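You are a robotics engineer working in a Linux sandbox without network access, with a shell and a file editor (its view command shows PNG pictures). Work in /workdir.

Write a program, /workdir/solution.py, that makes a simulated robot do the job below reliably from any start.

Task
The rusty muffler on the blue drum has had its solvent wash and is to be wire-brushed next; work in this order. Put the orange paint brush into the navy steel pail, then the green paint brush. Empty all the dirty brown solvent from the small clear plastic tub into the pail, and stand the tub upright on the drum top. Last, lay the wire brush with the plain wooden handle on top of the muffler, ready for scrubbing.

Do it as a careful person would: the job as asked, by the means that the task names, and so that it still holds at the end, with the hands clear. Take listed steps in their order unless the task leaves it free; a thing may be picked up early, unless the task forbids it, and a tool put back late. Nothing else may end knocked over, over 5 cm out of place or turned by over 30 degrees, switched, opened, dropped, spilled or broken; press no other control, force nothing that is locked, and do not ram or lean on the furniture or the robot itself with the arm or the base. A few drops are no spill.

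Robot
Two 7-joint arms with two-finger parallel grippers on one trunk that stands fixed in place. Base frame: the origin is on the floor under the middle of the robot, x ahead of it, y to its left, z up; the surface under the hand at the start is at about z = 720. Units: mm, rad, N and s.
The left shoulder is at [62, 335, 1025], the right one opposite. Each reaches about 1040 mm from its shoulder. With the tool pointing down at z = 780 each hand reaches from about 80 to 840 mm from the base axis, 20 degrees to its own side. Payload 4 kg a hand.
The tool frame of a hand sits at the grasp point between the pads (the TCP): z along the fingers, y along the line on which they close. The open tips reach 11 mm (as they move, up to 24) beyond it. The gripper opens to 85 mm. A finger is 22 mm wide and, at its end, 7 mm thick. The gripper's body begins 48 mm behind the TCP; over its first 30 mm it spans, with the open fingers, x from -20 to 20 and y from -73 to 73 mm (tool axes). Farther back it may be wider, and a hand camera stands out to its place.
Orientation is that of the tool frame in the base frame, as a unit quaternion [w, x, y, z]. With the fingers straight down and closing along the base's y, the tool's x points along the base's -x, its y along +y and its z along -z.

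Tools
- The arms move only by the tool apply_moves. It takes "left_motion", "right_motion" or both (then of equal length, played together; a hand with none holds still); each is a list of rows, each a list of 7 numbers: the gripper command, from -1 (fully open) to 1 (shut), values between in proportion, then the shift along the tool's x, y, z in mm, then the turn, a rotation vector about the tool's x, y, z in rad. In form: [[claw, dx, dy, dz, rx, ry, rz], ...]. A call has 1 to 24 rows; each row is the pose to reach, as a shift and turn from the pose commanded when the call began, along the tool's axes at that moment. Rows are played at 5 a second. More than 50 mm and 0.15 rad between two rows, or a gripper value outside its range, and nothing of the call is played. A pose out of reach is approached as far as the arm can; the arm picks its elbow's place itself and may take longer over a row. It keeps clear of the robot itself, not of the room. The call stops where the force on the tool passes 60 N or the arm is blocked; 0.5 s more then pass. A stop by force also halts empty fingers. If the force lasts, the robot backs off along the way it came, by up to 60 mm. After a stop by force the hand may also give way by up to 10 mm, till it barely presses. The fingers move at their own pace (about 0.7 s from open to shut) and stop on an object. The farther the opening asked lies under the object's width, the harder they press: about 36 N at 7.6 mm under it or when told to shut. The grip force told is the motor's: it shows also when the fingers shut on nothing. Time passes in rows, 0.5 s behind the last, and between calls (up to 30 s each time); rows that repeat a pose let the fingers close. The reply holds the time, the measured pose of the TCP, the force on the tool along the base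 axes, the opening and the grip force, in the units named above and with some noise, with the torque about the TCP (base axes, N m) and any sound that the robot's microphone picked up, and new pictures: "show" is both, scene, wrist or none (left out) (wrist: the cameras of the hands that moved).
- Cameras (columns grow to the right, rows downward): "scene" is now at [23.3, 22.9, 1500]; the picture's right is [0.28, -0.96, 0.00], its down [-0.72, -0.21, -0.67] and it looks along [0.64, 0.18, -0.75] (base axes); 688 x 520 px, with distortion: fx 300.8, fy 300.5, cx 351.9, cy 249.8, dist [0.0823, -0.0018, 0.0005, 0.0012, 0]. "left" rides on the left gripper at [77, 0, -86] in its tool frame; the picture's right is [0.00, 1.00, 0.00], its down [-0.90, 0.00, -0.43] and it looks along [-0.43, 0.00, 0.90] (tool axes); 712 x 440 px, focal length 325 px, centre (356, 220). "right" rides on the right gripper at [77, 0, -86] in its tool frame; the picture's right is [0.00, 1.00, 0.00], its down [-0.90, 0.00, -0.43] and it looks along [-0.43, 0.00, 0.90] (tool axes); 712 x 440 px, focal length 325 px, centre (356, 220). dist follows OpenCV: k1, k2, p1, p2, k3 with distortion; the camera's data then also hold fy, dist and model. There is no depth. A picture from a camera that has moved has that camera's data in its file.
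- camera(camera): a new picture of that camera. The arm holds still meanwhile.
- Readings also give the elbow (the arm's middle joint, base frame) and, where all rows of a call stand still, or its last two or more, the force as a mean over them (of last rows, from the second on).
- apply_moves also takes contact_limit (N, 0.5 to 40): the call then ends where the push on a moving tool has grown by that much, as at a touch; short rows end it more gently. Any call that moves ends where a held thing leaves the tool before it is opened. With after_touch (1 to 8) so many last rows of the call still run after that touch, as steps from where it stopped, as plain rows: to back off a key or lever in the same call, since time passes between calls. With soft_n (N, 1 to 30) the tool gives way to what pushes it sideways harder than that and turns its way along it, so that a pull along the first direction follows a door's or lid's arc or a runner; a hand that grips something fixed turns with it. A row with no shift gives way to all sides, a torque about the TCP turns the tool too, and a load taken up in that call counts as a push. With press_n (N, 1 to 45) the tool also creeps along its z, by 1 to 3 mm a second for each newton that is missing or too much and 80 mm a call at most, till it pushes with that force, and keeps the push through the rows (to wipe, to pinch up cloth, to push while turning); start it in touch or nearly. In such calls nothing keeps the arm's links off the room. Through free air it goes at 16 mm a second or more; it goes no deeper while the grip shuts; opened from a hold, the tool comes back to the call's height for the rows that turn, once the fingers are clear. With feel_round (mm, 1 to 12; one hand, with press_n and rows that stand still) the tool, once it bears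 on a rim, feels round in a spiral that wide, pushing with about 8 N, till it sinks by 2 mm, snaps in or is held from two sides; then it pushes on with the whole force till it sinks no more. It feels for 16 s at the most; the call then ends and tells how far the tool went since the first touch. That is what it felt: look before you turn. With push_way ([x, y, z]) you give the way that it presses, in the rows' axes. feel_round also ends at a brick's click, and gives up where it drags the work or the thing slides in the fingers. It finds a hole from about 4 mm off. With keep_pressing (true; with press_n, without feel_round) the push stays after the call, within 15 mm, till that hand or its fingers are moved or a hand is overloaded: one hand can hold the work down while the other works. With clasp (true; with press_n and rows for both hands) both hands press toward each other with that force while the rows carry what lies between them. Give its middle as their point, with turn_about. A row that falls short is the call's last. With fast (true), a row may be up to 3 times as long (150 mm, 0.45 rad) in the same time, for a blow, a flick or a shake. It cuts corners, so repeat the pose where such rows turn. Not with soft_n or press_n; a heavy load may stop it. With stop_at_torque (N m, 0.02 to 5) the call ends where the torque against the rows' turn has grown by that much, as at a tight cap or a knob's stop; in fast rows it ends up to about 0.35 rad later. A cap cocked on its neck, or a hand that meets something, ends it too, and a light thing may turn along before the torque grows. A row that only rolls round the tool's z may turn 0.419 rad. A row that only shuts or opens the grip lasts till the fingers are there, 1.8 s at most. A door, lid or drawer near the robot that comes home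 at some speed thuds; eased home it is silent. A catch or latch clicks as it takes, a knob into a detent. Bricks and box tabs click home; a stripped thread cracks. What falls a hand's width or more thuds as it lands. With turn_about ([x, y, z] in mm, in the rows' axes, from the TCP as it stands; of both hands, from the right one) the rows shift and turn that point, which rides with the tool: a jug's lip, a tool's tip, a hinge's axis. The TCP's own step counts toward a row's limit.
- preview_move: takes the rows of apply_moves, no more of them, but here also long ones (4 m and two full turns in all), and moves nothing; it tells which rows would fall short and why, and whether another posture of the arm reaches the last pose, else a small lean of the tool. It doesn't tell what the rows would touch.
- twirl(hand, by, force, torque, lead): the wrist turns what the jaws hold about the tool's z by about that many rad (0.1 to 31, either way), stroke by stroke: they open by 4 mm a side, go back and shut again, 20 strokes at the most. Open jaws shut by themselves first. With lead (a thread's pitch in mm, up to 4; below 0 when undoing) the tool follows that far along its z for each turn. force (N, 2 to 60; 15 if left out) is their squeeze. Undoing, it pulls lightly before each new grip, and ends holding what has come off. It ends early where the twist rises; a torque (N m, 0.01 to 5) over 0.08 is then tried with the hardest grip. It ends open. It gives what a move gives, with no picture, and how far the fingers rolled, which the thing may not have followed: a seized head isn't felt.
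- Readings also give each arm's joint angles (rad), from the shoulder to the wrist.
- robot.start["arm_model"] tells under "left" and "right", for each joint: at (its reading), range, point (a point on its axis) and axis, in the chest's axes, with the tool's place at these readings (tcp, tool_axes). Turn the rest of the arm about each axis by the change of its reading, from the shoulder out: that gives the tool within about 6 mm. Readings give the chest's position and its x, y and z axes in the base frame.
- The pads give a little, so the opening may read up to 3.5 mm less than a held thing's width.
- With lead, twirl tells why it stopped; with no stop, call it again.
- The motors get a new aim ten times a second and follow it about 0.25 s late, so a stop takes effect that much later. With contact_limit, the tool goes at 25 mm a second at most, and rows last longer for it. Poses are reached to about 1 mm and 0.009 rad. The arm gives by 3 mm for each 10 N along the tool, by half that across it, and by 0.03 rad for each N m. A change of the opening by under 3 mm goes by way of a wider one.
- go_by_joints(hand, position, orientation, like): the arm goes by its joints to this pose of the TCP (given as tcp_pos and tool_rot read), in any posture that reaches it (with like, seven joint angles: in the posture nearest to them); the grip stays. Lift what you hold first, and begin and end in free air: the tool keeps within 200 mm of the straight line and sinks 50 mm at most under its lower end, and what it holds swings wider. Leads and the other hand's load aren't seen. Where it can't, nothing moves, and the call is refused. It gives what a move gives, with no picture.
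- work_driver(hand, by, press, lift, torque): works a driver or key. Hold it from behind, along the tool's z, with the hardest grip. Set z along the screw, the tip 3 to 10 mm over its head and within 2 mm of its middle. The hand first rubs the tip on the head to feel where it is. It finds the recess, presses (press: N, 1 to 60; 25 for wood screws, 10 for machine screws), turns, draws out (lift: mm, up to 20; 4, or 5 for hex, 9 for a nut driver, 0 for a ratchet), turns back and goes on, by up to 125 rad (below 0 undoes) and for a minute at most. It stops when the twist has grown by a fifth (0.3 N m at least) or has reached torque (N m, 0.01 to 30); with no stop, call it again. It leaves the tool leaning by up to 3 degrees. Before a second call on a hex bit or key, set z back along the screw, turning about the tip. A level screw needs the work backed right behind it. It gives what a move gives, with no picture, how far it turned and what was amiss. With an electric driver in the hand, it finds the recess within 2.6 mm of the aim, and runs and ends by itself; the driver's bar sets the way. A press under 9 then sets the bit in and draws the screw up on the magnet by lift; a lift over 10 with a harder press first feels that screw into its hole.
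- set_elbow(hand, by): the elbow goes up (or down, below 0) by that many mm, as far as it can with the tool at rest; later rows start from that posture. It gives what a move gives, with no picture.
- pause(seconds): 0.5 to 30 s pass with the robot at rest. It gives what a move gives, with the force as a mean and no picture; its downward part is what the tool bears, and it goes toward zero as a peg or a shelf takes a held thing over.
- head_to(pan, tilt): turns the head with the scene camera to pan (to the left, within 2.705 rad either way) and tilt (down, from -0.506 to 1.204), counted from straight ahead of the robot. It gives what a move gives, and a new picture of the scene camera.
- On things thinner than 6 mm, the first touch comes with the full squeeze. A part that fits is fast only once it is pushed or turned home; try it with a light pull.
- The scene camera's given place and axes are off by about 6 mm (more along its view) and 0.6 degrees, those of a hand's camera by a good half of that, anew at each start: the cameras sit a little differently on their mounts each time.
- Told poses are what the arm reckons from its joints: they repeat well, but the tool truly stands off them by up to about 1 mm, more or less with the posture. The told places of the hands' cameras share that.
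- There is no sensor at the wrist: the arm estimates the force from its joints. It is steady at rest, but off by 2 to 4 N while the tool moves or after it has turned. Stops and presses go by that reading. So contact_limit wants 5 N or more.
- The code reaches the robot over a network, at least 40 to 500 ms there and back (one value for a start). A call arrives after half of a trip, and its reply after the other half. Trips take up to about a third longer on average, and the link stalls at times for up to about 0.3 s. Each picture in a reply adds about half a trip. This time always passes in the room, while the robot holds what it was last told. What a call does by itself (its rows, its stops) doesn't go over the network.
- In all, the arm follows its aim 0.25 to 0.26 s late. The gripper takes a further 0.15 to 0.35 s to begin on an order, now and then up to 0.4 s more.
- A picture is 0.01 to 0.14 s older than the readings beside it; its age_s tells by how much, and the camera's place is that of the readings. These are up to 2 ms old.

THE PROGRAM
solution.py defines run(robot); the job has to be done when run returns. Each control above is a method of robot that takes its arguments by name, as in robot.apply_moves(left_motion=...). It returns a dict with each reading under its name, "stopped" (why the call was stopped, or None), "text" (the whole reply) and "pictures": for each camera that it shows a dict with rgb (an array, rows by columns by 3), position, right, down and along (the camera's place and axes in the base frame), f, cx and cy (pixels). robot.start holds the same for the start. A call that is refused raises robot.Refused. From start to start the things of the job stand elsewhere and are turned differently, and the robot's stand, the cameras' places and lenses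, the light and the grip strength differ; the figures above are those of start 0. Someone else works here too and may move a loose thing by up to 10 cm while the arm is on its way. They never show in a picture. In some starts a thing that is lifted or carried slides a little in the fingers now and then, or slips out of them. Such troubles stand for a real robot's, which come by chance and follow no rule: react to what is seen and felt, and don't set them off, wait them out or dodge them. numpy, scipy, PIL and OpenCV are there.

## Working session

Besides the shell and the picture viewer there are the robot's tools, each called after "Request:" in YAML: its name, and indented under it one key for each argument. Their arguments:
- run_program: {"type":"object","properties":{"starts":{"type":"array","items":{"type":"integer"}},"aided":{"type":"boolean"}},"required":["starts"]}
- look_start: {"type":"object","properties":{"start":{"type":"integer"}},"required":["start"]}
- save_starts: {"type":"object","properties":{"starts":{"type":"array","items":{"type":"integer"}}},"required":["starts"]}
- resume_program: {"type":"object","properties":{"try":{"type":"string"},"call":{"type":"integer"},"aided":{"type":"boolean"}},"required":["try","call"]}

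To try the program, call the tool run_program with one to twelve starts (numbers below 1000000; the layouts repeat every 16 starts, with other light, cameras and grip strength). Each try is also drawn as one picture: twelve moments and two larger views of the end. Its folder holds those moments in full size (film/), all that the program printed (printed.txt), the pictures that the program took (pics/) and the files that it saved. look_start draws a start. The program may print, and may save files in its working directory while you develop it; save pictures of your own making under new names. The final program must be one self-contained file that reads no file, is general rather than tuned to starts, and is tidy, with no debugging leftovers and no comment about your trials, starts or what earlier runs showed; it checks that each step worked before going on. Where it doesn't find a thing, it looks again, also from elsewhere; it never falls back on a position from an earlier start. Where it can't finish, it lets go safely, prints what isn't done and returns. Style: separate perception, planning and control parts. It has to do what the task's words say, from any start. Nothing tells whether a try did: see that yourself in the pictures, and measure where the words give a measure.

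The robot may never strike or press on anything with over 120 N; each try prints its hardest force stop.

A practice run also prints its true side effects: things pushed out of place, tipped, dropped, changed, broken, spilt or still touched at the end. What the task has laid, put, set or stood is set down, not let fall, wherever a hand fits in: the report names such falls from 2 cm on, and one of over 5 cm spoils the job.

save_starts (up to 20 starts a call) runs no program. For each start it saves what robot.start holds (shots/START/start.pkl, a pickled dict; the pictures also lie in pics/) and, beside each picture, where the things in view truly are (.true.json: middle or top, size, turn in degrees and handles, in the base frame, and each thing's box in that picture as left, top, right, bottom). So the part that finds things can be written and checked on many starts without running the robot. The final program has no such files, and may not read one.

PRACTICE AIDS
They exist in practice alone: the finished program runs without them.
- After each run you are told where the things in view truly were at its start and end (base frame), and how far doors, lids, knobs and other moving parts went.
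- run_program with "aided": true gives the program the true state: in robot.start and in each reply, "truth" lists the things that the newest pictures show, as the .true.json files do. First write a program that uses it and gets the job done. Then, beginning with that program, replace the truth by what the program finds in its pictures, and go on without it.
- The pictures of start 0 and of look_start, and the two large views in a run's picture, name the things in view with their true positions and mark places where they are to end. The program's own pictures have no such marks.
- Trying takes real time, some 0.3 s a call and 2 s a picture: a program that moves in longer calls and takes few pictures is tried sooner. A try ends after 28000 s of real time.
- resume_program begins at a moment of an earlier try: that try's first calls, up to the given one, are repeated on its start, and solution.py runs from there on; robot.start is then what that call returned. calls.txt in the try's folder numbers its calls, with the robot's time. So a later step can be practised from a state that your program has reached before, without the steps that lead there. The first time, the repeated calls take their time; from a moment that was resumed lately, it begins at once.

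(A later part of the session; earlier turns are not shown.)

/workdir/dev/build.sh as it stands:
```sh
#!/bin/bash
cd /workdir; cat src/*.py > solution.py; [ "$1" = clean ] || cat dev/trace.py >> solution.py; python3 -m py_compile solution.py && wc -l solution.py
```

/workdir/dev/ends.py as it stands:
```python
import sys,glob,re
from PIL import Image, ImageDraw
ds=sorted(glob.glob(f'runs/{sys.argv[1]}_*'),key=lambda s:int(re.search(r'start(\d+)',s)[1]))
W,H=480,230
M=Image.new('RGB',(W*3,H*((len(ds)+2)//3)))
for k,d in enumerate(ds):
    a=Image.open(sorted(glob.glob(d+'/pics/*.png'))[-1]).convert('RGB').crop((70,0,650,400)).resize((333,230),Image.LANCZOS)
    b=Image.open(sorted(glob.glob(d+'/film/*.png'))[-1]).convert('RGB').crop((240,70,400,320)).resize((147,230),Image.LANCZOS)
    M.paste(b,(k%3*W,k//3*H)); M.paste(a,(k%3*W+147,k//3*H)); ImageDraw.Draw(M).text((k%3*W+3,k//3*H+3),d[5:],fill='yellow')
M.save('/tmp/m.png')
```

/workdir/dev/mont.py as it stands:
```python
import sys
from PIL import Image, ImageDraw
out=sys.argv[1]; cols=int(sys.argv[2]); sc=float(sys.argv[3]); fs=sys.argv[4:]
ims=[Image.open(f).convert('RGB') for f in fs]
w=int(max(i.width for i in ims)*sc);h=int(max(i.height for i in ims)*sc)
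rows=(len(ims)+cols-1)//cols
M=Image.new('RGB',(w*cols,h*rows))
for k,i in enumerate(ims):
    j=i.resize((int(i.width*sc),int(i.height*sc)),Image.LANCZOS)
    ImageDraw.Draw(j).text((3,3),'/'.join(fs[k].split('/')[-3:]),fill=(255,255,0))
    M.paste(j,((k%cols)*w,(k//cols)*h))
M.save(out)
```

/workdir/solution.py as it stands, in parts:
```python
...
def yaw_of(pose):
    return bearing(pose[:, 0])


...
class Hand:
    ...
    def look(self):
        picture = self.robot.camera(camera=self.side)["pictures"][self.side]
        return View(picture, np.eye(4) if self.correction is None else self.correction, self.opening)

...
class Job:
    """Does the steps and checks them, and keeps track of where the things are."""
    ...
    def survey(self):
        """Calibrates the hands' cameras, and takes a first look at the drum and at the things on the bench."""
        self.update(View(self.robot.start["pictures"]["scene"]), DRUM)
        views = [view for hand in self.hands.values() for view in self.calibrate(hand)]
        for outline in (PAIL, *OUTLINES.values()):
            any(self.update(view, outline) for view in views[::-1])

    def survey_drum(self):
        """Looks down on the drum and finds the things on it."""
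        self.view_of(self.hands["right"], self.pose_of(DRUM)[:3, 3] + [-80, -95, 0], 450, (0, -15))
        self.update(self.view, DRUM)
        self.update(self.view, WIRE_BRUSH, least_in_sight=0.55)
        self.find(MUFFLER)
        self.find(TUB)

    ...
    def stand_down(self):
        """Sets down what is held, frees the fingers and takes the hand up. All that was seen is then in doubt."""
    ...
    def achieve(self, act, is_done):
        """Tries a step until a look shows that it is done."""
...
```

```bash
cd /workdir; cat > dev/wire_hook.py <<'E'

def run(robot):
    robot.start['pictures']['scene']=robot.head_to(pan=0.28,tilt=0.84)['pictures']['scene']
    job=Job(robot); job.survey(); job.survey_drum()
    if FORCE:
        global WIRE_SKEWS
        WIRE_SKEWS=FORCE; job.arms=job.arms[1:]
    take=job.take
    def take2(o,g,op,widths):
        print(o.name,job.hand.side,job.seen[o][:3,3].round(),round(yaw_of(job.seen[o])),'grasp',g[:3,3].round(),round(yaw_of(g)),op); take(o,g,op,widths); print('held',job.hand.opening); job.hand.look()
    job.take=take2
    job.achieve(job.lay_wire_brush,job.wire_brush_is_laid); job.stand_down()
E
dev/build.sh clean; (cat dev/wire_hook.py; echo "FORCE=None") >> solution.py
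```

```text
1594 solution.py
```

Request:
resume_program:
  try: "057_start7014"
  call: 150

```text
start 7014: the program ran to its end; ended at 511 s after 55 calls; force stops 0; side effects: none; picture: runs/058_start7014/film.png
truly, at the start (base frame, mm): orange paint brush middle [550.0, 67.0, 726.0], turned 78.0 degrees; navy steel pail middle [435.0, 330.0, 795.0], turned -118.0 degrees; green paint brush middle [453.0, -78.0, 726.0], turned -86.0 degrees; clear plastic tub middle [926.0, -115.0, 749.0], turned -89.0 degrees; wooden wire brush middle [757.0, -110.0, 738.0], turned 62.0 degrees; rusty muffler middle [919.0, 136.0, 767.0], turned -66.0 degrees
truly, at the end (base frame, mm): orange paint brush middle [432.0, 331.0, 753.0], turned 73.0 degrees; navy steel pail middle [435.0, 330.0, 795.0], turned -118.0 degrees; green paint brush middle [430.0, 330.0, 804.0], turned -15.0 degrees; clear plastic tub middle [947.0, -104.0, 749.0], turned -88.0 degrees; wooden wire brush middle [954.0, 66.0, 804.0], turned 144.0 degrees; rusty muffler middle [919.0, 136.0, 767.0], turned -66.0 degrees; dirty old bolt middle [908.0, 338.0, 727.0], turned -70.0 degrees; dirty old bolt middle [938.0, 367.0, 727.0], turned -8.0 degrees
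wire brush left [ 785. -119.  751.] 91 grasp [59. -0.  6.] -167 63.8
held 27.5
```

```bash
cd /workdir; sed -i 's/^FORCE=None/FORCE=(-26,)/' solution.py
```

```text
(no output)
```

Request:
resume_program:
  try: "057_start7014"
  call: 150

```text
start 7014: the program ran to its end; ended at 555 s after 82 calls; force stops 0; side effects: none; picture: runs/059_start7014/film.png
truly, at the start (base frame, mm): orange paint brush middle [550.0, 67.0, 726.0], turned 78.0 degrees; navy steel pail middle [435.0, 330.0, 795.0], turned -118.0 degrees; green paint brush middle [453.0, -78.0, 726.0], turned -86.0 degrees; clear plastic tub middle [926.0, -115.0, 749.0], turned -89.0 degrees; wooden wire brush middle [757.0, -110.0, 738.0], turned 62.0 degrees; rusty muffler middle [919.0, 136.0, 767.0], turned -66.0 degrees
truly, at the end (base frame, mm): orange paint brush middle [432.0, 331.0, 753.0], turned 73.0 degrees; navy steel pail middle [435.0, 330.0, 795.0], turned -118.0 degrees; green paint brush middle [430.0, 330.0, 804.0], turned -15.0 degrees; clear plastic tub middle [947.0, -104.0, 749.0], turned -88.0 degrees; wooden wire brush middle [897.0, 77.0, 803.0], turned 26.0 degrees; rusty muffler middle [919.0, 136.0, 767.0], turned -66.0 degrees; dirty old bolt middle [908.0, 338.0, 727.0], turned -70.0 degrees; dirty old bolt middle [938.0, 367.0, 727.0], turned -8.0 degrees
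wire brush right [ 785. -119.  751.] 90 grasp [23.  0.  5.] -26 71.6
held 27.5
Trying again: it slipped out of the fingers.
wire brush right [ 787. -120.  751.] 71 grasp [23.  0.  5.] -26 71.6
held 27.5
```

```bash
cd /workdir; dev/build.sh clean; cd runs; python3 ../dev/mont.py /tmp/m.png 4 0.5 $(ls 058_*/pics/*.png | tail -4) $(ls 059_*/pics/*.png | tail -4)
```

```text
1594 solution.py
```

View /tmp/m.png

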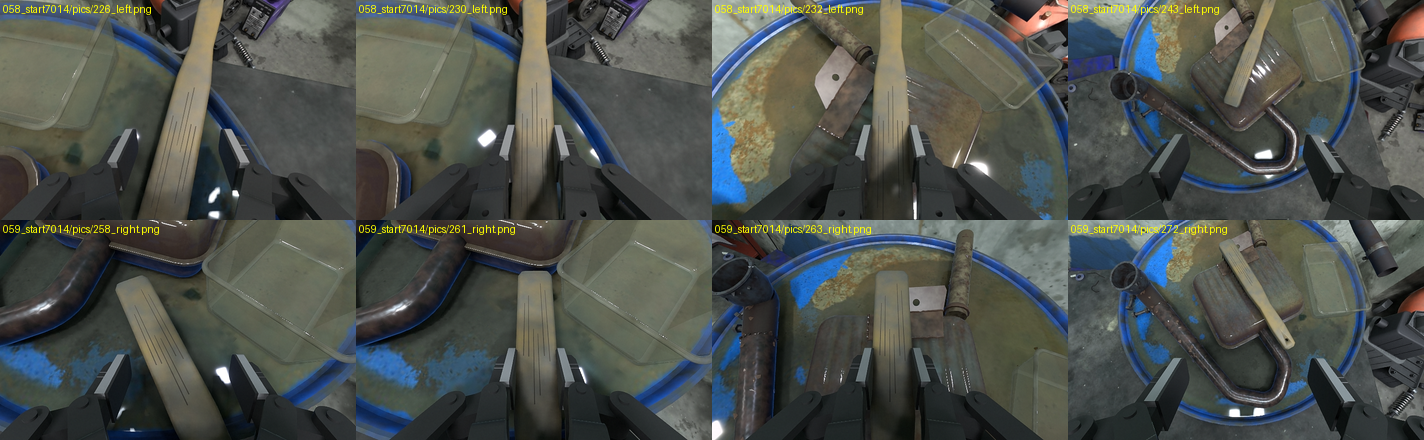

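Request:
run_program:
  starts: [8012,8013,8014,8015,8016,8017,8018,8019,8020,8021,8022,8023]

```text
start 8012: the program ran to its end; ended at 388 s after 138 calls; force stops 0; side effects: none; picture: runs/060_start8012/film.png
truly, at the start (base frame, mm): orange paint brush middle [500.0, -14.0, 726.0], turned -90.0 degrees; navy steel pail middle [405.0, 245.0, 795.0], turned 46.0 degrees; green paint brush middle [350.0, -83.0, 726.0], turned 28.0 degrees; clear plastic tub middle [876.0, -115.0, 749.0], turned -89.0 degrees; wooden wire brush middle [707.0, -110.0, 738.0], turned 62.0 degrees; rusty muffler middle [869.0, 136.0, 767.0], turned -66.0 degrees
truly, at the end (base frame, mm): orange paint brush middle [407.0, 247.0, 753.0], turned -63.0 degrees; navy steel pail middle [405.0, 245.0, 795.0], turned 46.0 degrees; green paint brush middle [400.0, 244.0, 804.0], turned 16.0 degrees; clear plastic tub middle [896.0, -106.0, 749.0], turned -89.0 degrees; wooden wire brush middle [849.0, 72.0, 804.0], turned 33.0 degrees; rusty muffler middle [869.0, 136.0, 767.0], turned -66.0 degrees; dirty old bolt middle [858.0, 338.0, 727.0], turned -70.0 degrees
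Done.

start 8013: the program ran to its end; ended at 337 s after 137 calls; force stops 0; side effects: none; picture: runs/060_start8013/film.png
truly, at the start (base frame, mm): orange paint brush middle [500.0, -14.0, 726.0], turned -90.0 degrees; navy steel pail middle [361.0, 271.0, 795.0], turned 72.0 degrees; green paint brush middle [415.0, -38.0, 726.0], turned 108.0 degrees; clear plastic tub middle [876.0, -115.0, 749.0], turned -89.0 degrees; wooden wire brush middle [707.0, -110.0, 738.0], turned 62.0 degrees; rusty muffler middle [869.0, 136.0, 767.0], turned -66.0 degrees
truly, at the end (base frame, mm): orange paint brush middle [358.0, 268.0, 752.0], turned -43.0 degrees; navy steel pail middle [362.0, 270.0, 795.0], turned 72.0 degrees; green paint brush middle [365.0, 274.0, 804.0], turned -120.0 degrees; clear plastic tub middle [897.0, -105.0, 749.0], turned -89.0 degrees; wooden wire brush middle [843.0, 72.0, 804.0], turned 33.0 degrees; rusty muffler middle [869.0, 136.0, 767.0], turned -66.0 degrees; dirty old bolt middle [858.0, 338.0, 727.0], turned -70.0 degrees
Done.

start 8014: the program ran to its end; ended at 416 s after 155 calls; force stops 0; side effects: none; picture: runs/060_start8014/film.png
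truly, at the start (base frame, mm): orange paint brush middle [487.0, -88.0, 726.0], turned -81.0 degrees; navy steel pail middle [377.0, 314.0, 795.0], turned -117.0 degrees; green paint brush middle [320.0, 5.0, 726.0], turned 75.0 degrees; clear plastic tub middle [876.0, -115.0, 749.0], turned -89.0 degrees; wooden wire brush middle [707.0, -110.0, 738.0], turned 62.0 degrees; rusty muffler middle [869.0, 136.0, 767.0], turned -66.0 degrees
truly, at the end (base frame, mm): orange paint brush middle [381.0, 316.0, 753.0], turned -63.0 degrees; navy steel pail middle [378.0, 314.0, 795.0], turned -117.0 degrees; green paint brush middle [373.0, 311.0, 804.0], turned 15.0 degrees; clear plastic tub middle [882.0, -93.0, 749.0], turned -88.0 degrees; wooden wire brush middle [845.0, 74.0, 804.0], turned 33.0 degrees; rusty muffler middle [869.0, 136.0, 767.0], turned -66.0 degrees; dirty old bolt middle [858.0, 338.0, 727.0], turned -70.0 degrees
Trying again: the fingers met something at the orange paint brush.
Done.

start 8015: the program ran to its end; ended at 396 s after 159 calls; force stops 0; side effects: none; picture: runs/060_start8015/film.png
truly, at the start (base frame, mm): orange paint brush middle [447.0, -41.0, 726.0], turned -81.0 degrees; navy steel pail middle [400.0, 259.0, 795.0], turned -87.0 degrees; green paint brush middle [335.0, -53.0, 726.0], turned -83.0 degrees; clear plastic tub middle [876.0, -115.0, 749.0], turned -89.0 degrees; wooden wire brush middle [707.0, -110.0, 738.0], turned 62.0 degrees; rusty muffler middle [869.0, 136.0, 767.0], turned -66.0 degrees
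truly, at the end (base frame, mm): orange paint brush middle [400.0, 260.0, 753.0], turned -60.0 degrees; navy steel pail middle [400.0, 259.0, 795.0], turned -87.0 degrees; green paint brush middle [396.0, 256.0, 804.0], turned 15.0 degrees; clear plastic tub middle [897.0, -103.0, 749.0], turned -88.0 degrees; wooden wire brush middle [845.0, 72.0, 804.0], turned 34.0 degrees; rusty muffler middle [869.0, 136.0, 767.0], turned -66.0 degrees; dirty old bolt middle [858.0, 338.0, 727.0], turned -70.0 degrees
Trying again: it slipped out of the fingers.
Done.

start 8016: the program ran to its end; ended at 342 s after 143 calls; force stops 0; side effects: none; picture: runs/060_start8016/film.png
truly, at the start (base frame, mm): orange paint brush middle [550.0, -14.0, 726.0], turned -90.0 degrees; navy steel pail middle [411.0, 376.0, 795.0], turned -142.0 degrees; green paint brush middle [414.0, -25.0, 726.0], turned -126.0 degrees; clear plastic tub middle [926.0, -115.0, 749.0], turned -89.0 degrees; wooden wire brush middle [757.0, -110.0, 738.0], turned 62.0 degrees; rusty muffler middle [919.0, 136.0, 767.0], turned -66.0 degrees
truly, at the end (base frame, mm): orange paint brush middle [416.0, 378.0, 753.0], turned -63.0 degrees; navy steel pail middle [411.0, 376.0, 795.0], turned -142.0 degrees; green paint brush middle [406.0, 377.0, 804.0], turned -1.0 degrees; clear plastic tub middle [950.0, -106.0, 749.0], turned -88.0 degrees; wooden wire brush middle [896.0, 73.0, 804.0], turned 32.0 degrees; rusty muffler middle [919.0, 136.0, 767.0], turned -66.0 degrees
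Done.

start 8017: the program ran to its end; ended at 420 s after 194 calls; force stops 0; side effects: none; picture: runs/060_start8017/film.png
truly, at the start (base frame, mm): orange paint brush middle [473.0, -37.0, 726.0], turned -82.0 degrees; navy steel pail middle [347.0, 379.0, 795.0], turned 13.0 degrees; green paint brush middle [400.0, -22.0, 726.0], turned -90.0 degrees; clear plastic tub middle [876.0, -115.0, 749.0], turned -89.0 degrees; wooden wire brush middle [707.0, -110.0, 738.0], turned 62.0 degrees; rusty muffler middle [869.0, 136.0, 767.0], turned -66.0 degrees
truly, at the end (base frame, mm): orange paint brush middle [343.0, 379.0, 753.0], turned -88.0 degrees; navy steel pail middle [347.0, 379.0, 795.0], turned 13.0 degrees; green paint brush middle [342.0, 380.0, 804.0], turned -16.0 degrees; clear plastic tub middle [898.0, -106.0, 749.0], turned -88.0 degrees; wooden wire brush middle [846.0, 67.0, 804.0], turned 40.0 degrees; rusty muffler middle [869.0, 136.0, 767.0], turned -66.0 degrees; dirty old bolt middle [858.0, 338.0, 727.0], turned -70.0 degrees
Trying again: the green paint brush isn't where it was.
Trying again: it slipped out of the fingers.
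Trying again: the wire brush isn't where it was.
Done.

start 8018: the program ran to its end; ended at 318 s after 137 calls; force stops 0; side effects: none; picture: runs/060_start8018/film.png
truly, at the start (base frame, mm): orange paint brush middle [507.0, -112.0, 726.0], turned 107.0 degrees; navy steel pail middle [372.0, 306.0, 795.0], turned 171.0 degrees; green paint brush middle [340.0, -88.0, 726.0], turned -81.0 degrees; clear plastic tub middle [876.0, -165.0, 749.0], turned -89.0 degrees; wooden wire brush middle [707.0, -160.0, 738.0], turned 62.0 degrees; rusty muffler middle [869.0, 86.0, 767.0], turned -66.0 degrees
truly, at the end (base frame, mm): orange paint brush middle [369.0, 305.0, 753.0], turned -88.0 degrees; navy steel pail middle [372.0, 305.0, 795.0], turned 171.0 degrees; green paint brush middle [377.0, 305.0, 804.0], turned -165.0 degrees; clear plastic tub middle [884.0, -145.0, 749.0], turned -89.0 degrees; wooden wire brush middle [849.0, 16.0, 804.0], turned 44.0 degrees; rusty muffler middle [869.0, 86.0, 767.0], turned -66.0 degrees; dirty old bolt middle [858.0, 288.0, 727.0], turned -70.0 degrees
Done.

start 8019: the program ran to its end; ended at 356 s after 137 calls; force stops 0; side effects: none; picture: runs/060_start8019/film.png
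truly, at the start (base frame, mm): orange paint brush middle [500.0, 36.0, 726.0], turned -90.0 degrees; navy steel pail middle [412.0, 428.0, 795.0], turned 163.0 degrees; green paint brush middle [348.0, -10.0, 726.0], turned -137.0 degrees; clear plastic tub middle [876.0, -65.0, 749.0], turned -89.0 degrees; wooden wire brush middle [707.0, -60.0, 738.0], turned 62.0 degrees; rusty muffler middle [869.0, 186.0, 767.0], turned -66.0 degrees
truly, at the end (base frame, mm): orange paint brush middle [411.0, 429.0, 751.0], turned -62.0 degrees; navy steel pail middle [412.0, 428.0, 795.0], turned 163.0 degrees; green paint brush middle [407.0, 428.0, 804.0], turned 16.0 degrees; clear plastic tub middle [896.0, -54.0, 749.0], turned -88.0 degrees; wooden wire brush middle [846.0, 122.0, 804.0], turned 34.0 degrees; rusty muffler middle [869.0, 186.0, 767.0], turned -66.0 degrees; dirty old bolt middle [858.0, 388.0, 727.0], turned -70.0 degrees
Done.

start 8020: the program ran to its end; ended at 330 s after 139 calls; force stops 0; side effects: none; picture: runs/060_start8020/film.png
truly, at the start (base frame, mm): orange paint brush middle [476.0, 82.0, 726.0], turned -93.0 degrees; navy steel pail middle [376.0, 344.0, 795.0], turned 104.0 degrees; green paint brush middle [352.0, -29.0, 726.0], turned -104.0 degrees; clear plastic tub middle [876.0, -64.0, 749.0], turned -89.0 degrees; wooden wire brush middle [707.0, -60.0, 738.0], turned 62.0 degrees; rusty muffler middle [869.0, 186.0, 767.0], turned -66.0 degrees
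truly, at the end (base frame, mm): orange paint brush middle [375.0, 343.0, 753.0], turned -44.0 degrees; navy steel pail middle [376.0, 344.0, 795.0], turned 104.0 degrees; green paint brush middle [372.0, 342.0, 804.0], turned 45.0 degrees; clear plastic tub middle [896.0, -55.0, 749.0], turned -88.0 degrees; wooden wire brush middle [845.0, 123.0, 804.0], turned 33.0 degrees; rusty muffler middle [869.0, 186.0, 767.0], turned -65.0 degrees; dirty old bolt middle [858.0, 388.0, 727.0], turned -70.0 degrees
Done.

start 8021: the program ran to its end; ended at 363 s after 152 calls; force stops 0; side effects: none; picture: runs/060_start8021/film.png
truly, at the start (base frame, mm): orange paint brush middle [517.0, -15.0, 726.0], turned -107.0 degrees; navy steel pail middle [466.0, 328.0, 795.0], turned -33.0 degrees; green paint brush middle [416.0, -83.0, 726.0], turned -99.0 degrees; clear plastic tub middle [926.0, -115.0, 749.0], turned -89.0 degrees; wooden wire brush middle [757.0, -110.0, 738.0], turned 62.0 degrees; rusty muffler middle [919.0, 136.0, 767.0], turned -66.0 degrees
truly, at the end (base frame, mm): orange paint brush middle [465.0, 329.0, 751.0], turned -78.0 degrees; navy steel pail middle [466.0, 328.0, 795.0], turned -33.0 degrees; green paint brush middle [470.0, 331.0, 804.0], turned -150.0 degrees; clear plastic tub middle [946.0, -104.0, 749.0], turned -88.0 degrees; wooden wire brush middle [895.0, 73.0, 804.0], turned 33.0 degrees; rusty muffler middle [919.0, 136.0, 767.0], turned -66.0 degrees; dirty old bolt middle [908.0, 338.0, 727.0], turned -70.0 degrees; dirty old bolt middle [938.0, 367.0, 727.0], turned -8.0 degrees
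Trying again: the green paint brush isn't where it was.
Done.

start 8022: the program ran to its end; ended at 325 s after 139 calls; force stops 0; side effects: none; picture: runs/060_start8022/film.png
truly, at the start (base frame, mm): orange paint brush middle [550.0, 67.0, 726.0], turned 78.0 degrees; navy steel pail middle [435.0, 330.0, 795.0], turned -118.0 degrees; green paint brush middle [453.0, -78.0, 726.0], turned -86.0 degrees; clear plastic tub middle [926.0, -115.0, 749.0], turned -89.0 degrees; wooden wire brush middle [757.0, -110.0, 738.0], turned 62.0 degrees; rusty muffler middle [919.0, 136.0, 767.0], turned -66.0 degrees
truly, at the end (base frame, mm): orange paint brush middle [433.0, 331.0, 753.0], turned 73.0 degrees; navy steel pail middle [435.0, 330.0, 795.0], turned -118.0 degrees; green paint brush middle [430.0, 330.0, 804.0], turned -15.0 degrees; clear plastic tub middle [947.0, -103.0, 749.0], turned -88.0 degrees; wooden wire brush middle [894.0, 74.0, 804.0], turned 32.0 degrees; rusty muffler middle [919.0, 136.0, 767.0], turned -66.0 degrees
Done.

start 8023: the program ran to its end; ended at 346 s after 141 calls; force stops 0; side effects: none; picture: runs/060_start8023/film.png
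truly, at the start (base frame, mm): orange paint brush middle [312.0, -40.0, 726.0], turned 90.0 degrees; navy steel pail middle [383.0, 301.0, 795.0], turned -80.0 degrees; green paint brush middle [451.0, -60.0, 726.0], turned 70.0 degrees; clear plastic tub middle [876.0, -115.0, 749.0], turned -89.0 degrees; wooden wire brush middle [707.0, -110.0, 738.0], turned 62.0 degrees; rusty muffler middle [869.0, 136.0, 767.0], turned -66.0 degrees
truly, at the end (base frame, mm): orange paint brush middle [380.0, 304.0, 753.0], turned 39.0 degrees; navy steel pail middle [383.0, 301.0, 795.0], turned -80.0 degrees; green paint brush middle [379.0, 304.0, 804.0], turned -46.0 degrees; clear plastic tub middle [901.0, -103.0, 749.0], turned -89.0 degrees; wooden wire brush middle [845.0, 74.0, 804.0], turned 33.0 degrees; rusty muffler middle [869.0, 136.0, 767.0], turned -66.0 degrees; dirty old bolt middle [858.0, 338.0, 727.0], turned -70.0 degrees
Done.
```

```bash
cd /workdir && cp solution.py /tmp/clean_v6.py && python3 dev/ends.py 060
```

```text
(no output)
```

View /tmp/m.png

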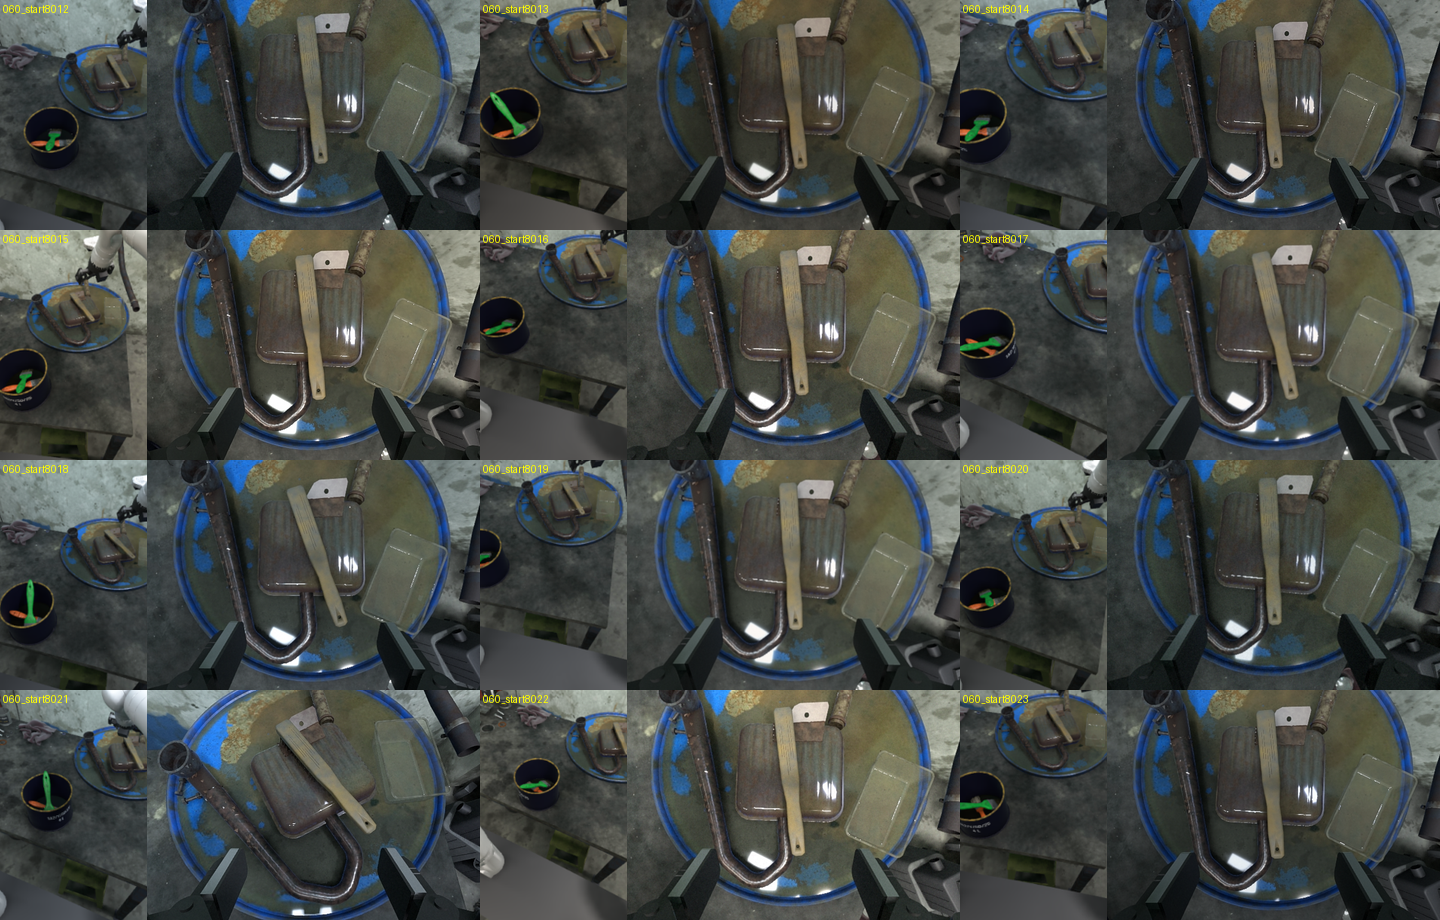

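```bash
cd /workdir && cmp solution.py /tmp/clean_v6.py && echo same && wc -l solution.py && awk 'length>120' solution.py | wc -l && python3 -m pyflakes solution.py 2>&1 | head; grep -n "open(\|import \|truth\|pickle" solution.py
```

```text
same
1594 solution.py
0
python3.13: No module named pyflakes
6:from contextlib import suppress
7:from dataclasses import dataclass, field
8:from functools import partial
9:from itertools import combinations, islice, product
11:import cv2
12:import numpy as np
13:from scipy.ndimage import map_coordinates
14:from scipy.optimize import least_squares
15:from scipy.spatial.distance import cdist
16:from scipy.spatial.transform import Rotation
```

Request:
run_program:
  starts: [8024,8025,8026,8027,8028,8029,8030,8031,8032,8033,8034,8035]

```text
start 8024: the program ran to its end; ended at 394 s after 140 calls; force stops 0; side effects: none; picture: runs/061_start8024/film.png
truly, at the start (base frame, mm): orange paint brush middle [516.0, 45.0, 726.0], turned -94.0 degrees; navy steel pail middle [413.0, 348.0, 795.0], turned -75.0 degrees; green paint brush middle [400.0, -21.0, 726.0], turned -90.0 degrees; clear plastic tub middle [876.0, -114.0, 749.0], turned -89.0 degrees; wooden wire brush middle [707.0, -110.0, 738.0], turned 62.0 degrees; rusty muffler middle [869.0, 136.0, 767.0], turned -66.0 degrees
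truly, at the end (base frame, mm): orange paint brush middle [413.0, 349.0, 753.0], turned -61.0 degrees; navy steel pail middle [413.0, 348.0, 795.0], turned -75.0 degrees; green paint brush middle [409.0, 345.0, 804.0], turned 30.0 degrees; clear plastic tub middle [896.0, -107.0, 749.0], turned -88.0 degrees; wooden wire brush middle [843.0, 73.0, 804.0], turned 32.0 degrees; rusty muffler middle [869.0, 136.0, 767.0], turned -65.0 degrees; dirty old bolt middle [858.0, 338.0, 727.0], turned -70.0 degrees
Done.

start 8025: the program ran to its end; ended at 358 s after 139 calls; force stops 0; side effects: none; picture: runs/061_start8025/film.png
truly, at the start (base frame, mm): orange paint brush middle [523.0, -56.0, 726.0], turned 74.0 degrees; navy steel pail middle [418.0, 276.0, 795.0], turned -105.0 degrees; green paint brush middle [395.0, -72.0, 726.0], turned -101.0 degrees; clear plastic tub middle [926.0, -115.0, 749.0], turned -89.0 degrees; wooden wire brush middle [757.0, -110.0, 738.0], turned 62.0 degrees; rusty muffler middle [919.0, 136.0, 767.0], turned -66.0 degrees
truly, at the end (base frame, mm): orange paint brush middle [419.0, 277.0, 751.0], turned -105.0 degrees; navy steel pail middle [418.0, 276.0, 795.0], turned -105.0 degrees; green paint brush middle [413.0, 278.0, 804.0], turned -29.0 degrees; clear plastic tub middle [935.0, -93.0, 749.0], turned -88.0 degrees; wooden wire brush middle [898.0, 73.0, 804.0], turned 33.0 degrees; rusty muffler middle [919.0, 136.0, 767.0], turned -66.0 degrees; dirty old bolt middle [908.0, 338.0, 727.0], turned -70.0 degrees; dirty old bolt middle [938.0, 367.0, 727.0], turned -8.0 degrees
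Done.

start 8026: the program ran to its end; ended at 356 s after 140 calls; force stops 0; side effects: none; picture: runs/061_start8026/film.png
truly, at the start (base frame, mm): orange paint brush middle [550.0, -14.0, 726.0], turned -90.0 degrees; navy steel pail middle [448.0, 253.0, 795.0], turned 94.0 degrees; green paint brush middle [415.0, -74.0, 726.0], turned -124.0 degrees; clear plastic tub middle [926.0, -115.0, 749.0], turned -89.0 degrees; wooden wire brush middle [757.0, -110.0, 738.0], turned 62.0 degrees; rusty muffler middle [919.0, 136.0, 767.0], turned -66.0 degrees
truly, at the end (base frame, mm): orange paint brush middle [446.0, 254.0, 752.0], turned -88.0 degrees; navy steel pail middle [448.0, 253.0, 795.0], turned 94.0 degrees; green paint brush middle [443.0, 256.0, 804.0], turned -16.0 degrees; clear plastic tub middle [947.0, -103.0, 749.0], turned -89.0 degrees; wooden wire brush middle [891.0, 73.0, 804.0], turned 33.0 degrees; rusty muffler middle [919.0, 136.0, 767.0], turned -66.0 degrees; dirty old bolt middle [908.0, 338.0, 727.0], turned -70.0 degrees; dirty old bolt middle [938.0, 367.0, 727.0], turned -8.0 degrees
Done.

start 8027: the program ran to its end; ended at 239 s after 99 calls; force stops 0; side effects: green brush is still touched; green brush was dropped, not set down; green paint brush was let fall 16 cm into its place; picture: runs/061_start8027/film.png
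truly, at the start (base frame, mm): orange paint brush middle [500.0, -14.0, 726.0], turned -90.0 degrees; navy steel pail middle [347.0, 184.0, 795.0], turned 94.0 degrees; green paint brush middle [350.0, -36.0, 726.0], turned -21.0 degrees; clear plastic tub middle [876.0, -115.0, 749.0], turned -89.0 degrees; wooden wire brush middle [707.0, -110.0, 738.0], turned 62.0 degrees; rusty muffler middle [869.0, 136.0, 767.0], turned -66.0 degrees
truly, at the end (base frame, mm): orange paint brush middle [344.0, 183.0, 752.0], turned -42.0 degrees; navy steel pail middle [347.0, 184.0, 795.0], turned 94.0 degrees; green paint brush middle [197.0, 145.0, 749.0], turned -45.0 degrees; clear plastic tub middle [876.0, -115.0, 749.0], turned -89.0 degrees; wooden wire brush middle [707.0, -110.0, 738.0], turned 62.0 degrees; rusty muffler middle [869.0, 136.0, 767.0], turned -66.0 degrees
Trying again: the orange paint brush isn't where it was.
Trying again: it slipped out of the fingers.
Stopped: the green paint brush can't be found. Not done: put the green paint brush into the pail; empty the tub into the pail and stand it on the drum; lay the wire brush on the muffler.

start 8028: the program ran to its end; ended at 367 s after 137 calls; force stops 0; side effects: none; picture: runs/061_start8028/film.png
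truly, at the start (base frame, mm): orange paint brush middle [500.0, -14.0, 726.0], turned -90.0 degrees; navy steel pail middle [405.0, 245.0, 795.0], turned 46.0 degrees; green paint brush middle [350.0, -83.0, 726.0], turned 28.0 degrees; clear plastic tub middle [876.0, -115.0, 749.0], turned -89.0 degrees; wooden wire brush middle [707.0, -110.0, 738.0], turned 62.0 degrees; rusty muffler middle [869.0, 136.0, 767.0], turned -66.0 degrees
truly, at the end (base frame, mm): orange paint brush middle [407.0, 246.0, 753.0], turned -59.0 degrees; navy steel pail middle [407.0, 245.0, 795.0], turned 47.0 degrees; green paint brush middle [403.0, 243.0, 804.0], turned 15.0 degrees; clear plastic tub middle [896.0, -105.0, 749.0], turned -88.0 degrees; wooden wire brush middle [847.0, 72.0, 804.0], turned 34.0 degrees; rusty muffler middle [869.0, 136.0, 767.0], turned -66.0 degrees; dirty old bolt middle [858.0, 338.0, 727.0], turned -70.0 degrees
Done.

start 8029: the program ran to its end; ended at 329 s after 136 calls; force stops 0; side effects: none; picture: runs/061_start8029/film.png
truly, at the start (base frame, mm): orange paint brush middle [500.0, -14.0, 726.0], turned -90.0 degrees; navy steel pail middle [361.0, 271.0, 795.0], turned 72.0 degrees; green paint brush middle [415.0, -38.0, 726.0], turned 108.0 degrees; clear plastic tub middle [876.0, -115.0, 749.0], turned -89.0 degrees; wooden wire brush middle [707.0, -110.0, 738.0], turned 62.0 degrees; rusty muffler middle [869.0, 136.0, 767.0], turned -66.0 degrees
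truly, at the end (base frame, mm): orange paint brush middle [359.0, 271.0, 752.0], turned -43.0 degrees; navy steel pail middle [361.0, 271.0, 795.0], turned 72.0 degrees; green paint brush middle [364.0, 275.0, 804.0], turned -119.0 degrees; clear plastic tub middle [897.0, -103.0, 749.0], turned -89.0 degrees; wooden wire brush middle [845.0, 74.0, 804.0], turned 33.0 degrees; rusty muffler middle [869.0, 136.0, 767.0], turned -66.0 degrees; dirty old bolt middle [858.0, 338.0, 727.0], turned -70.0 degrees
Done.

start 8030: the program ran to its end; ended at 413 s after 169 calls; force stops 0; side effects: none; picture: runs/061_start8030/film.png
truly, at the start (base frame, mm): orange paint brush middle [487.0, -88.0, 726.0], turned -81.0 degrees; navy steel pail middle [377.0, 314.0, 795.0], turned -117.0 degrees; green paint brush middle [320.0, 5.0, 726.0], turned 75.0 degrees; clear plastic tub middle [876.0, -115.0, 749.0], turned -89.0 degrees; wooden wire brush middle [707.0, -110.0, 738.0], turned 62.0 degrees; rusty muffler middle [869.0, 136.0, 767.0], turned -66.0 degrees
truly, at the end (base frame, mm): orange paint brush middle [374.0, 312.0, 753.0], turned -59.0 degrees; navy steel pail middle [377.0, 314.0, 795.0], turned -117.0 degrees; green paint brush middle [373.0, 311.0, 804.0], turned 29.0 degrees; clear plastic tub middle [896.0, -104.0, 749.0], turned -89.0 degrees; wooden wire brush middle [848.0, 72.0, 804.0], turned 35.0 degrees; rusty muffler middle [869.0, 136.0, 767.0], turned -66.0 degrees; dirty old bolt middle [858.0, 338.0, 727.0], turned -70.0 degrees
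Trying again: it slipped out of the fingers.
Done.

start 8031: the program ran to its end; ended at 431 s after 181 calls; force stops 0; side effects: none; picture: runs/061_start8031/film.png
truly, at the start (base frame, mm): orange paint brush middle [447.0, -41.0, 726.0], turned -81.0 degrees; navy steel pail middle [400.0, 259.0, 795.0], turned -87.0 degrees; green paint brush middle [335.0, -53.0, 726.0], turned -83.0 degrees; clear plastic tub middle [876.0, -115.0, 749.0], turned -89.0 degrees; wooden wire brush middle [707.0, -110.0, 738.0], turned 62.0 degrees; rusty muffler middle [869.0, 136.0, 767.0], turned -66.0 degrees
truly, at the end (base frame, mm): orange paint brush middle [400.0, 260.0, 752.0], turned -63.0 degrees; navy steel pail middle [400.0, 259.0, 795.0], turned -87.0 degrees; green paint brush middle [403.0, 264.0, 804.0], turned -135.0 degrees; clear plastic tub middle [898.0, -106.0, 749.0], turned -88.0 degrees; wooden wire brush middle [847.0, 69.0, 804.0], turned 38.0 degrees; rusty muffler middle [869.0, 136.0, 767.0], turned -66.0 degrees; dirty old bolt middle [858.0, 338.0, 727.0], turned -70.0 degrees
Trying again: the green paint brush isn't where it was.
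Trying again: it slipped out of the fingers.
Done.

start 8032: the program ran to its end; ended at 366 s after 138 calls; force stops 0; side effects: none; picture: runs/061_start8032/film.png
truly, at the start (base frame, mm): orange paint brush middle [550.0, -14.0, 726.0], turned -90.0 degrees; navy steel pail middle [411.0, 376.0, 795.0], turned -142.0 degrees; green paint brush middle [414.0, -25.0, 726.0], turned -126.0 degrees; clear plastic tub middle [926.0, -115.0, 749.0], turned -89.0 degrees; wooden wire brush middle [757.0, -110.0, 738.0], turned 62.0 degrees; rusty muffler middle [919.0, 136.0, 767.0], turned -66.0 degrees
truly, at the end (base frame, mm): orange paint brush middle [412.0, 377.0, 753.0], turned -61.0 degrees; navy steel pail middle [411.0, 376.0, 795.0], turned -142.0 degrees; green paint brush middle [406.0, 377.0, 804.0], turned 0.0 degrees; clear plastic tub middle [951.0, -105.0, 749.0], turned -89.0 degrees; wooden wire brush middle [897.0, 71.0, 804.0], turned 33.0 degrees; rusty muffler middle [919.0, 136.0, 767.0], turned -66.0 degrees; dirty old bolt middle [908.0, 338.0, 727.0], turned -70.0 degrees; dirty old bolt middle [938.0, 367.0, 727.0], turned -8.0 degrees
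Done.

start 8033: the program ran to its end; ended at 387 s after 175 calls; force stops 0; side effects: none; picture: runs/061_start8033/film.png
truly, at the start (base frame, mm): orange paint brush middle [473.0, -37.0, 726.0], turned -82.0 degrees; navy steel pail middle [347.0, 379.0, 795.0], turned 13.0 degrees; green paint brush middle [400.0, -21.0, 726.0], turned -90.0 degrees; clear plastic tub middle [876.0, -114.0, 749.0], turned -89.0 degrees; wooden wire brush middle [707.0, -110.0, 738.0], turned 62.0 degrees; rusty muffler middle [869.0, 136.0, 767.0], turned -66.0 degrees
truly, at the end (base frame, mm): orange paint brush middle [347.0, 379.0, 753.0], turned -90.0 degrees; navy steel pail middle [347.0, 379.0, 795.0], turned 13.0 degrees; green paint brush middle [342.0, 379.0, 804.0], turned -15.0 degrees; clear plastic tub middle [903.0, -103.0, 749.0], turned -88.0 degrees; wooden wire brush middle [844.0, 71.0, 804.0], turned 35.0 degrees; rusty muffler middle [869.0, 136.0, 767.0], turned -65.0 degrees; dirty old bolt middle [858.0, 338.0, 727.0], turned -70.0 degrees
Trying again: it slipped out of the fingers.
Done.

start 8034: the program ran to its end; ended at 518 s after 280 calls; force stops 0; side effects: none; picture: runs/061_start8034/film.png
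truly, at the start (base frame, mm): orange paint brush middle [507.0, -112.0, 726.0], turned 107.0 degrees; navy steel pail middle [372.0, 306.0, 795.0], turned 171.0 degrees; green paint brush middle [340.0, -88.0, 726.0], turned -81.0 degrees; clear plastic tub middle [876.0, -165.0, 749.0], turned -89.0 degrees; wooden wire brush middle [707.0, -160.0, 738.0], turned 62.0 degrees; rusty muffler middle [869.0, 86.0, 767.0], turned -66.0 degrees
truly, at the end (base frame, mm): orange paint brush middle [370.0, 306.0, 753.0], turned -87.0 degrees; navy steel pail middle [372.0, 306.0, 795.0], turned 171.0 degrees; green paint brush middle [378.0, 307.0, 804.0], turned -165.0 degrees; clear plastic tub middle [896.0, -153.0, 749.0], turned -88.0 degrees; wooden wire brush middle [738.0, -165.0, 746.0], turned 59.0 degrees; rusty muffler middle [869.0, 86.0, 767.0], turned -66.0 degrees; dirty old bolt middle [858.0, 288.0, 727.0], turned -70.0 degrees
Trying again: it slipped out of the fingers.
Trying again: it slipped out of the fingers.
Trying again: the wire brush isn't where it was.
Trying again: the wire brush isn't where it was.
Trying again: the wire brush isn't where it was.
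Trying again: the wire brush isn't where it was.
Trying again: the wire brush isn't where it was.
Trying again: the wire brush isn't where it was.
Trying again: the wire brush isn't where it was.
Stopped: the wire brush isn't where it was. Not done: lay the wire brush on the muffler.

start 8035: the program ran to its end; ended at 330 s after 138 calls; force stops 0; side effects: none; picture: runs/061_start8035/film.png
truly, at the start (base frame, mm): orange paint brush middle [500.0, 36.0, 726.0], turned -90.0 degrees; navy steel pail middle [412.0, 428.0, 795.0], turned 163.0 degrees; green paint brush middle [348.0, -10.0, 726.0], turned -137.0 degrees; clear plastic tub middle [876.0, -65.0, 749.0], turned -89.0 degrees; wooden wire brush middle [707.0, -60.0, 738.0], turned 62.0 degrees; rusty muffler middle [869.0, 186.0, 767.0], turned -66.0 degrees
truly, at the end (base frame, mm): orange paint brush middle [413.0, 430.0, 752.0], turned -61.0 degrees; navy steel pail middle [412.0, 428.0, 795.0], turned 163.0 degrees; green paint brush middle [407.0, 428.0, 804.0], turned 15.0 degrees; clear plastic tub middle [900.0, -56.0, 749.0], turned -89.0 degrees; wooden wire brush middle [846.0, 121.0, 804.0], turned 34.0 degrees; rusty muffler middle [869.0, 186.0, 767.0], turned -66.0 degrees
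Done.
```

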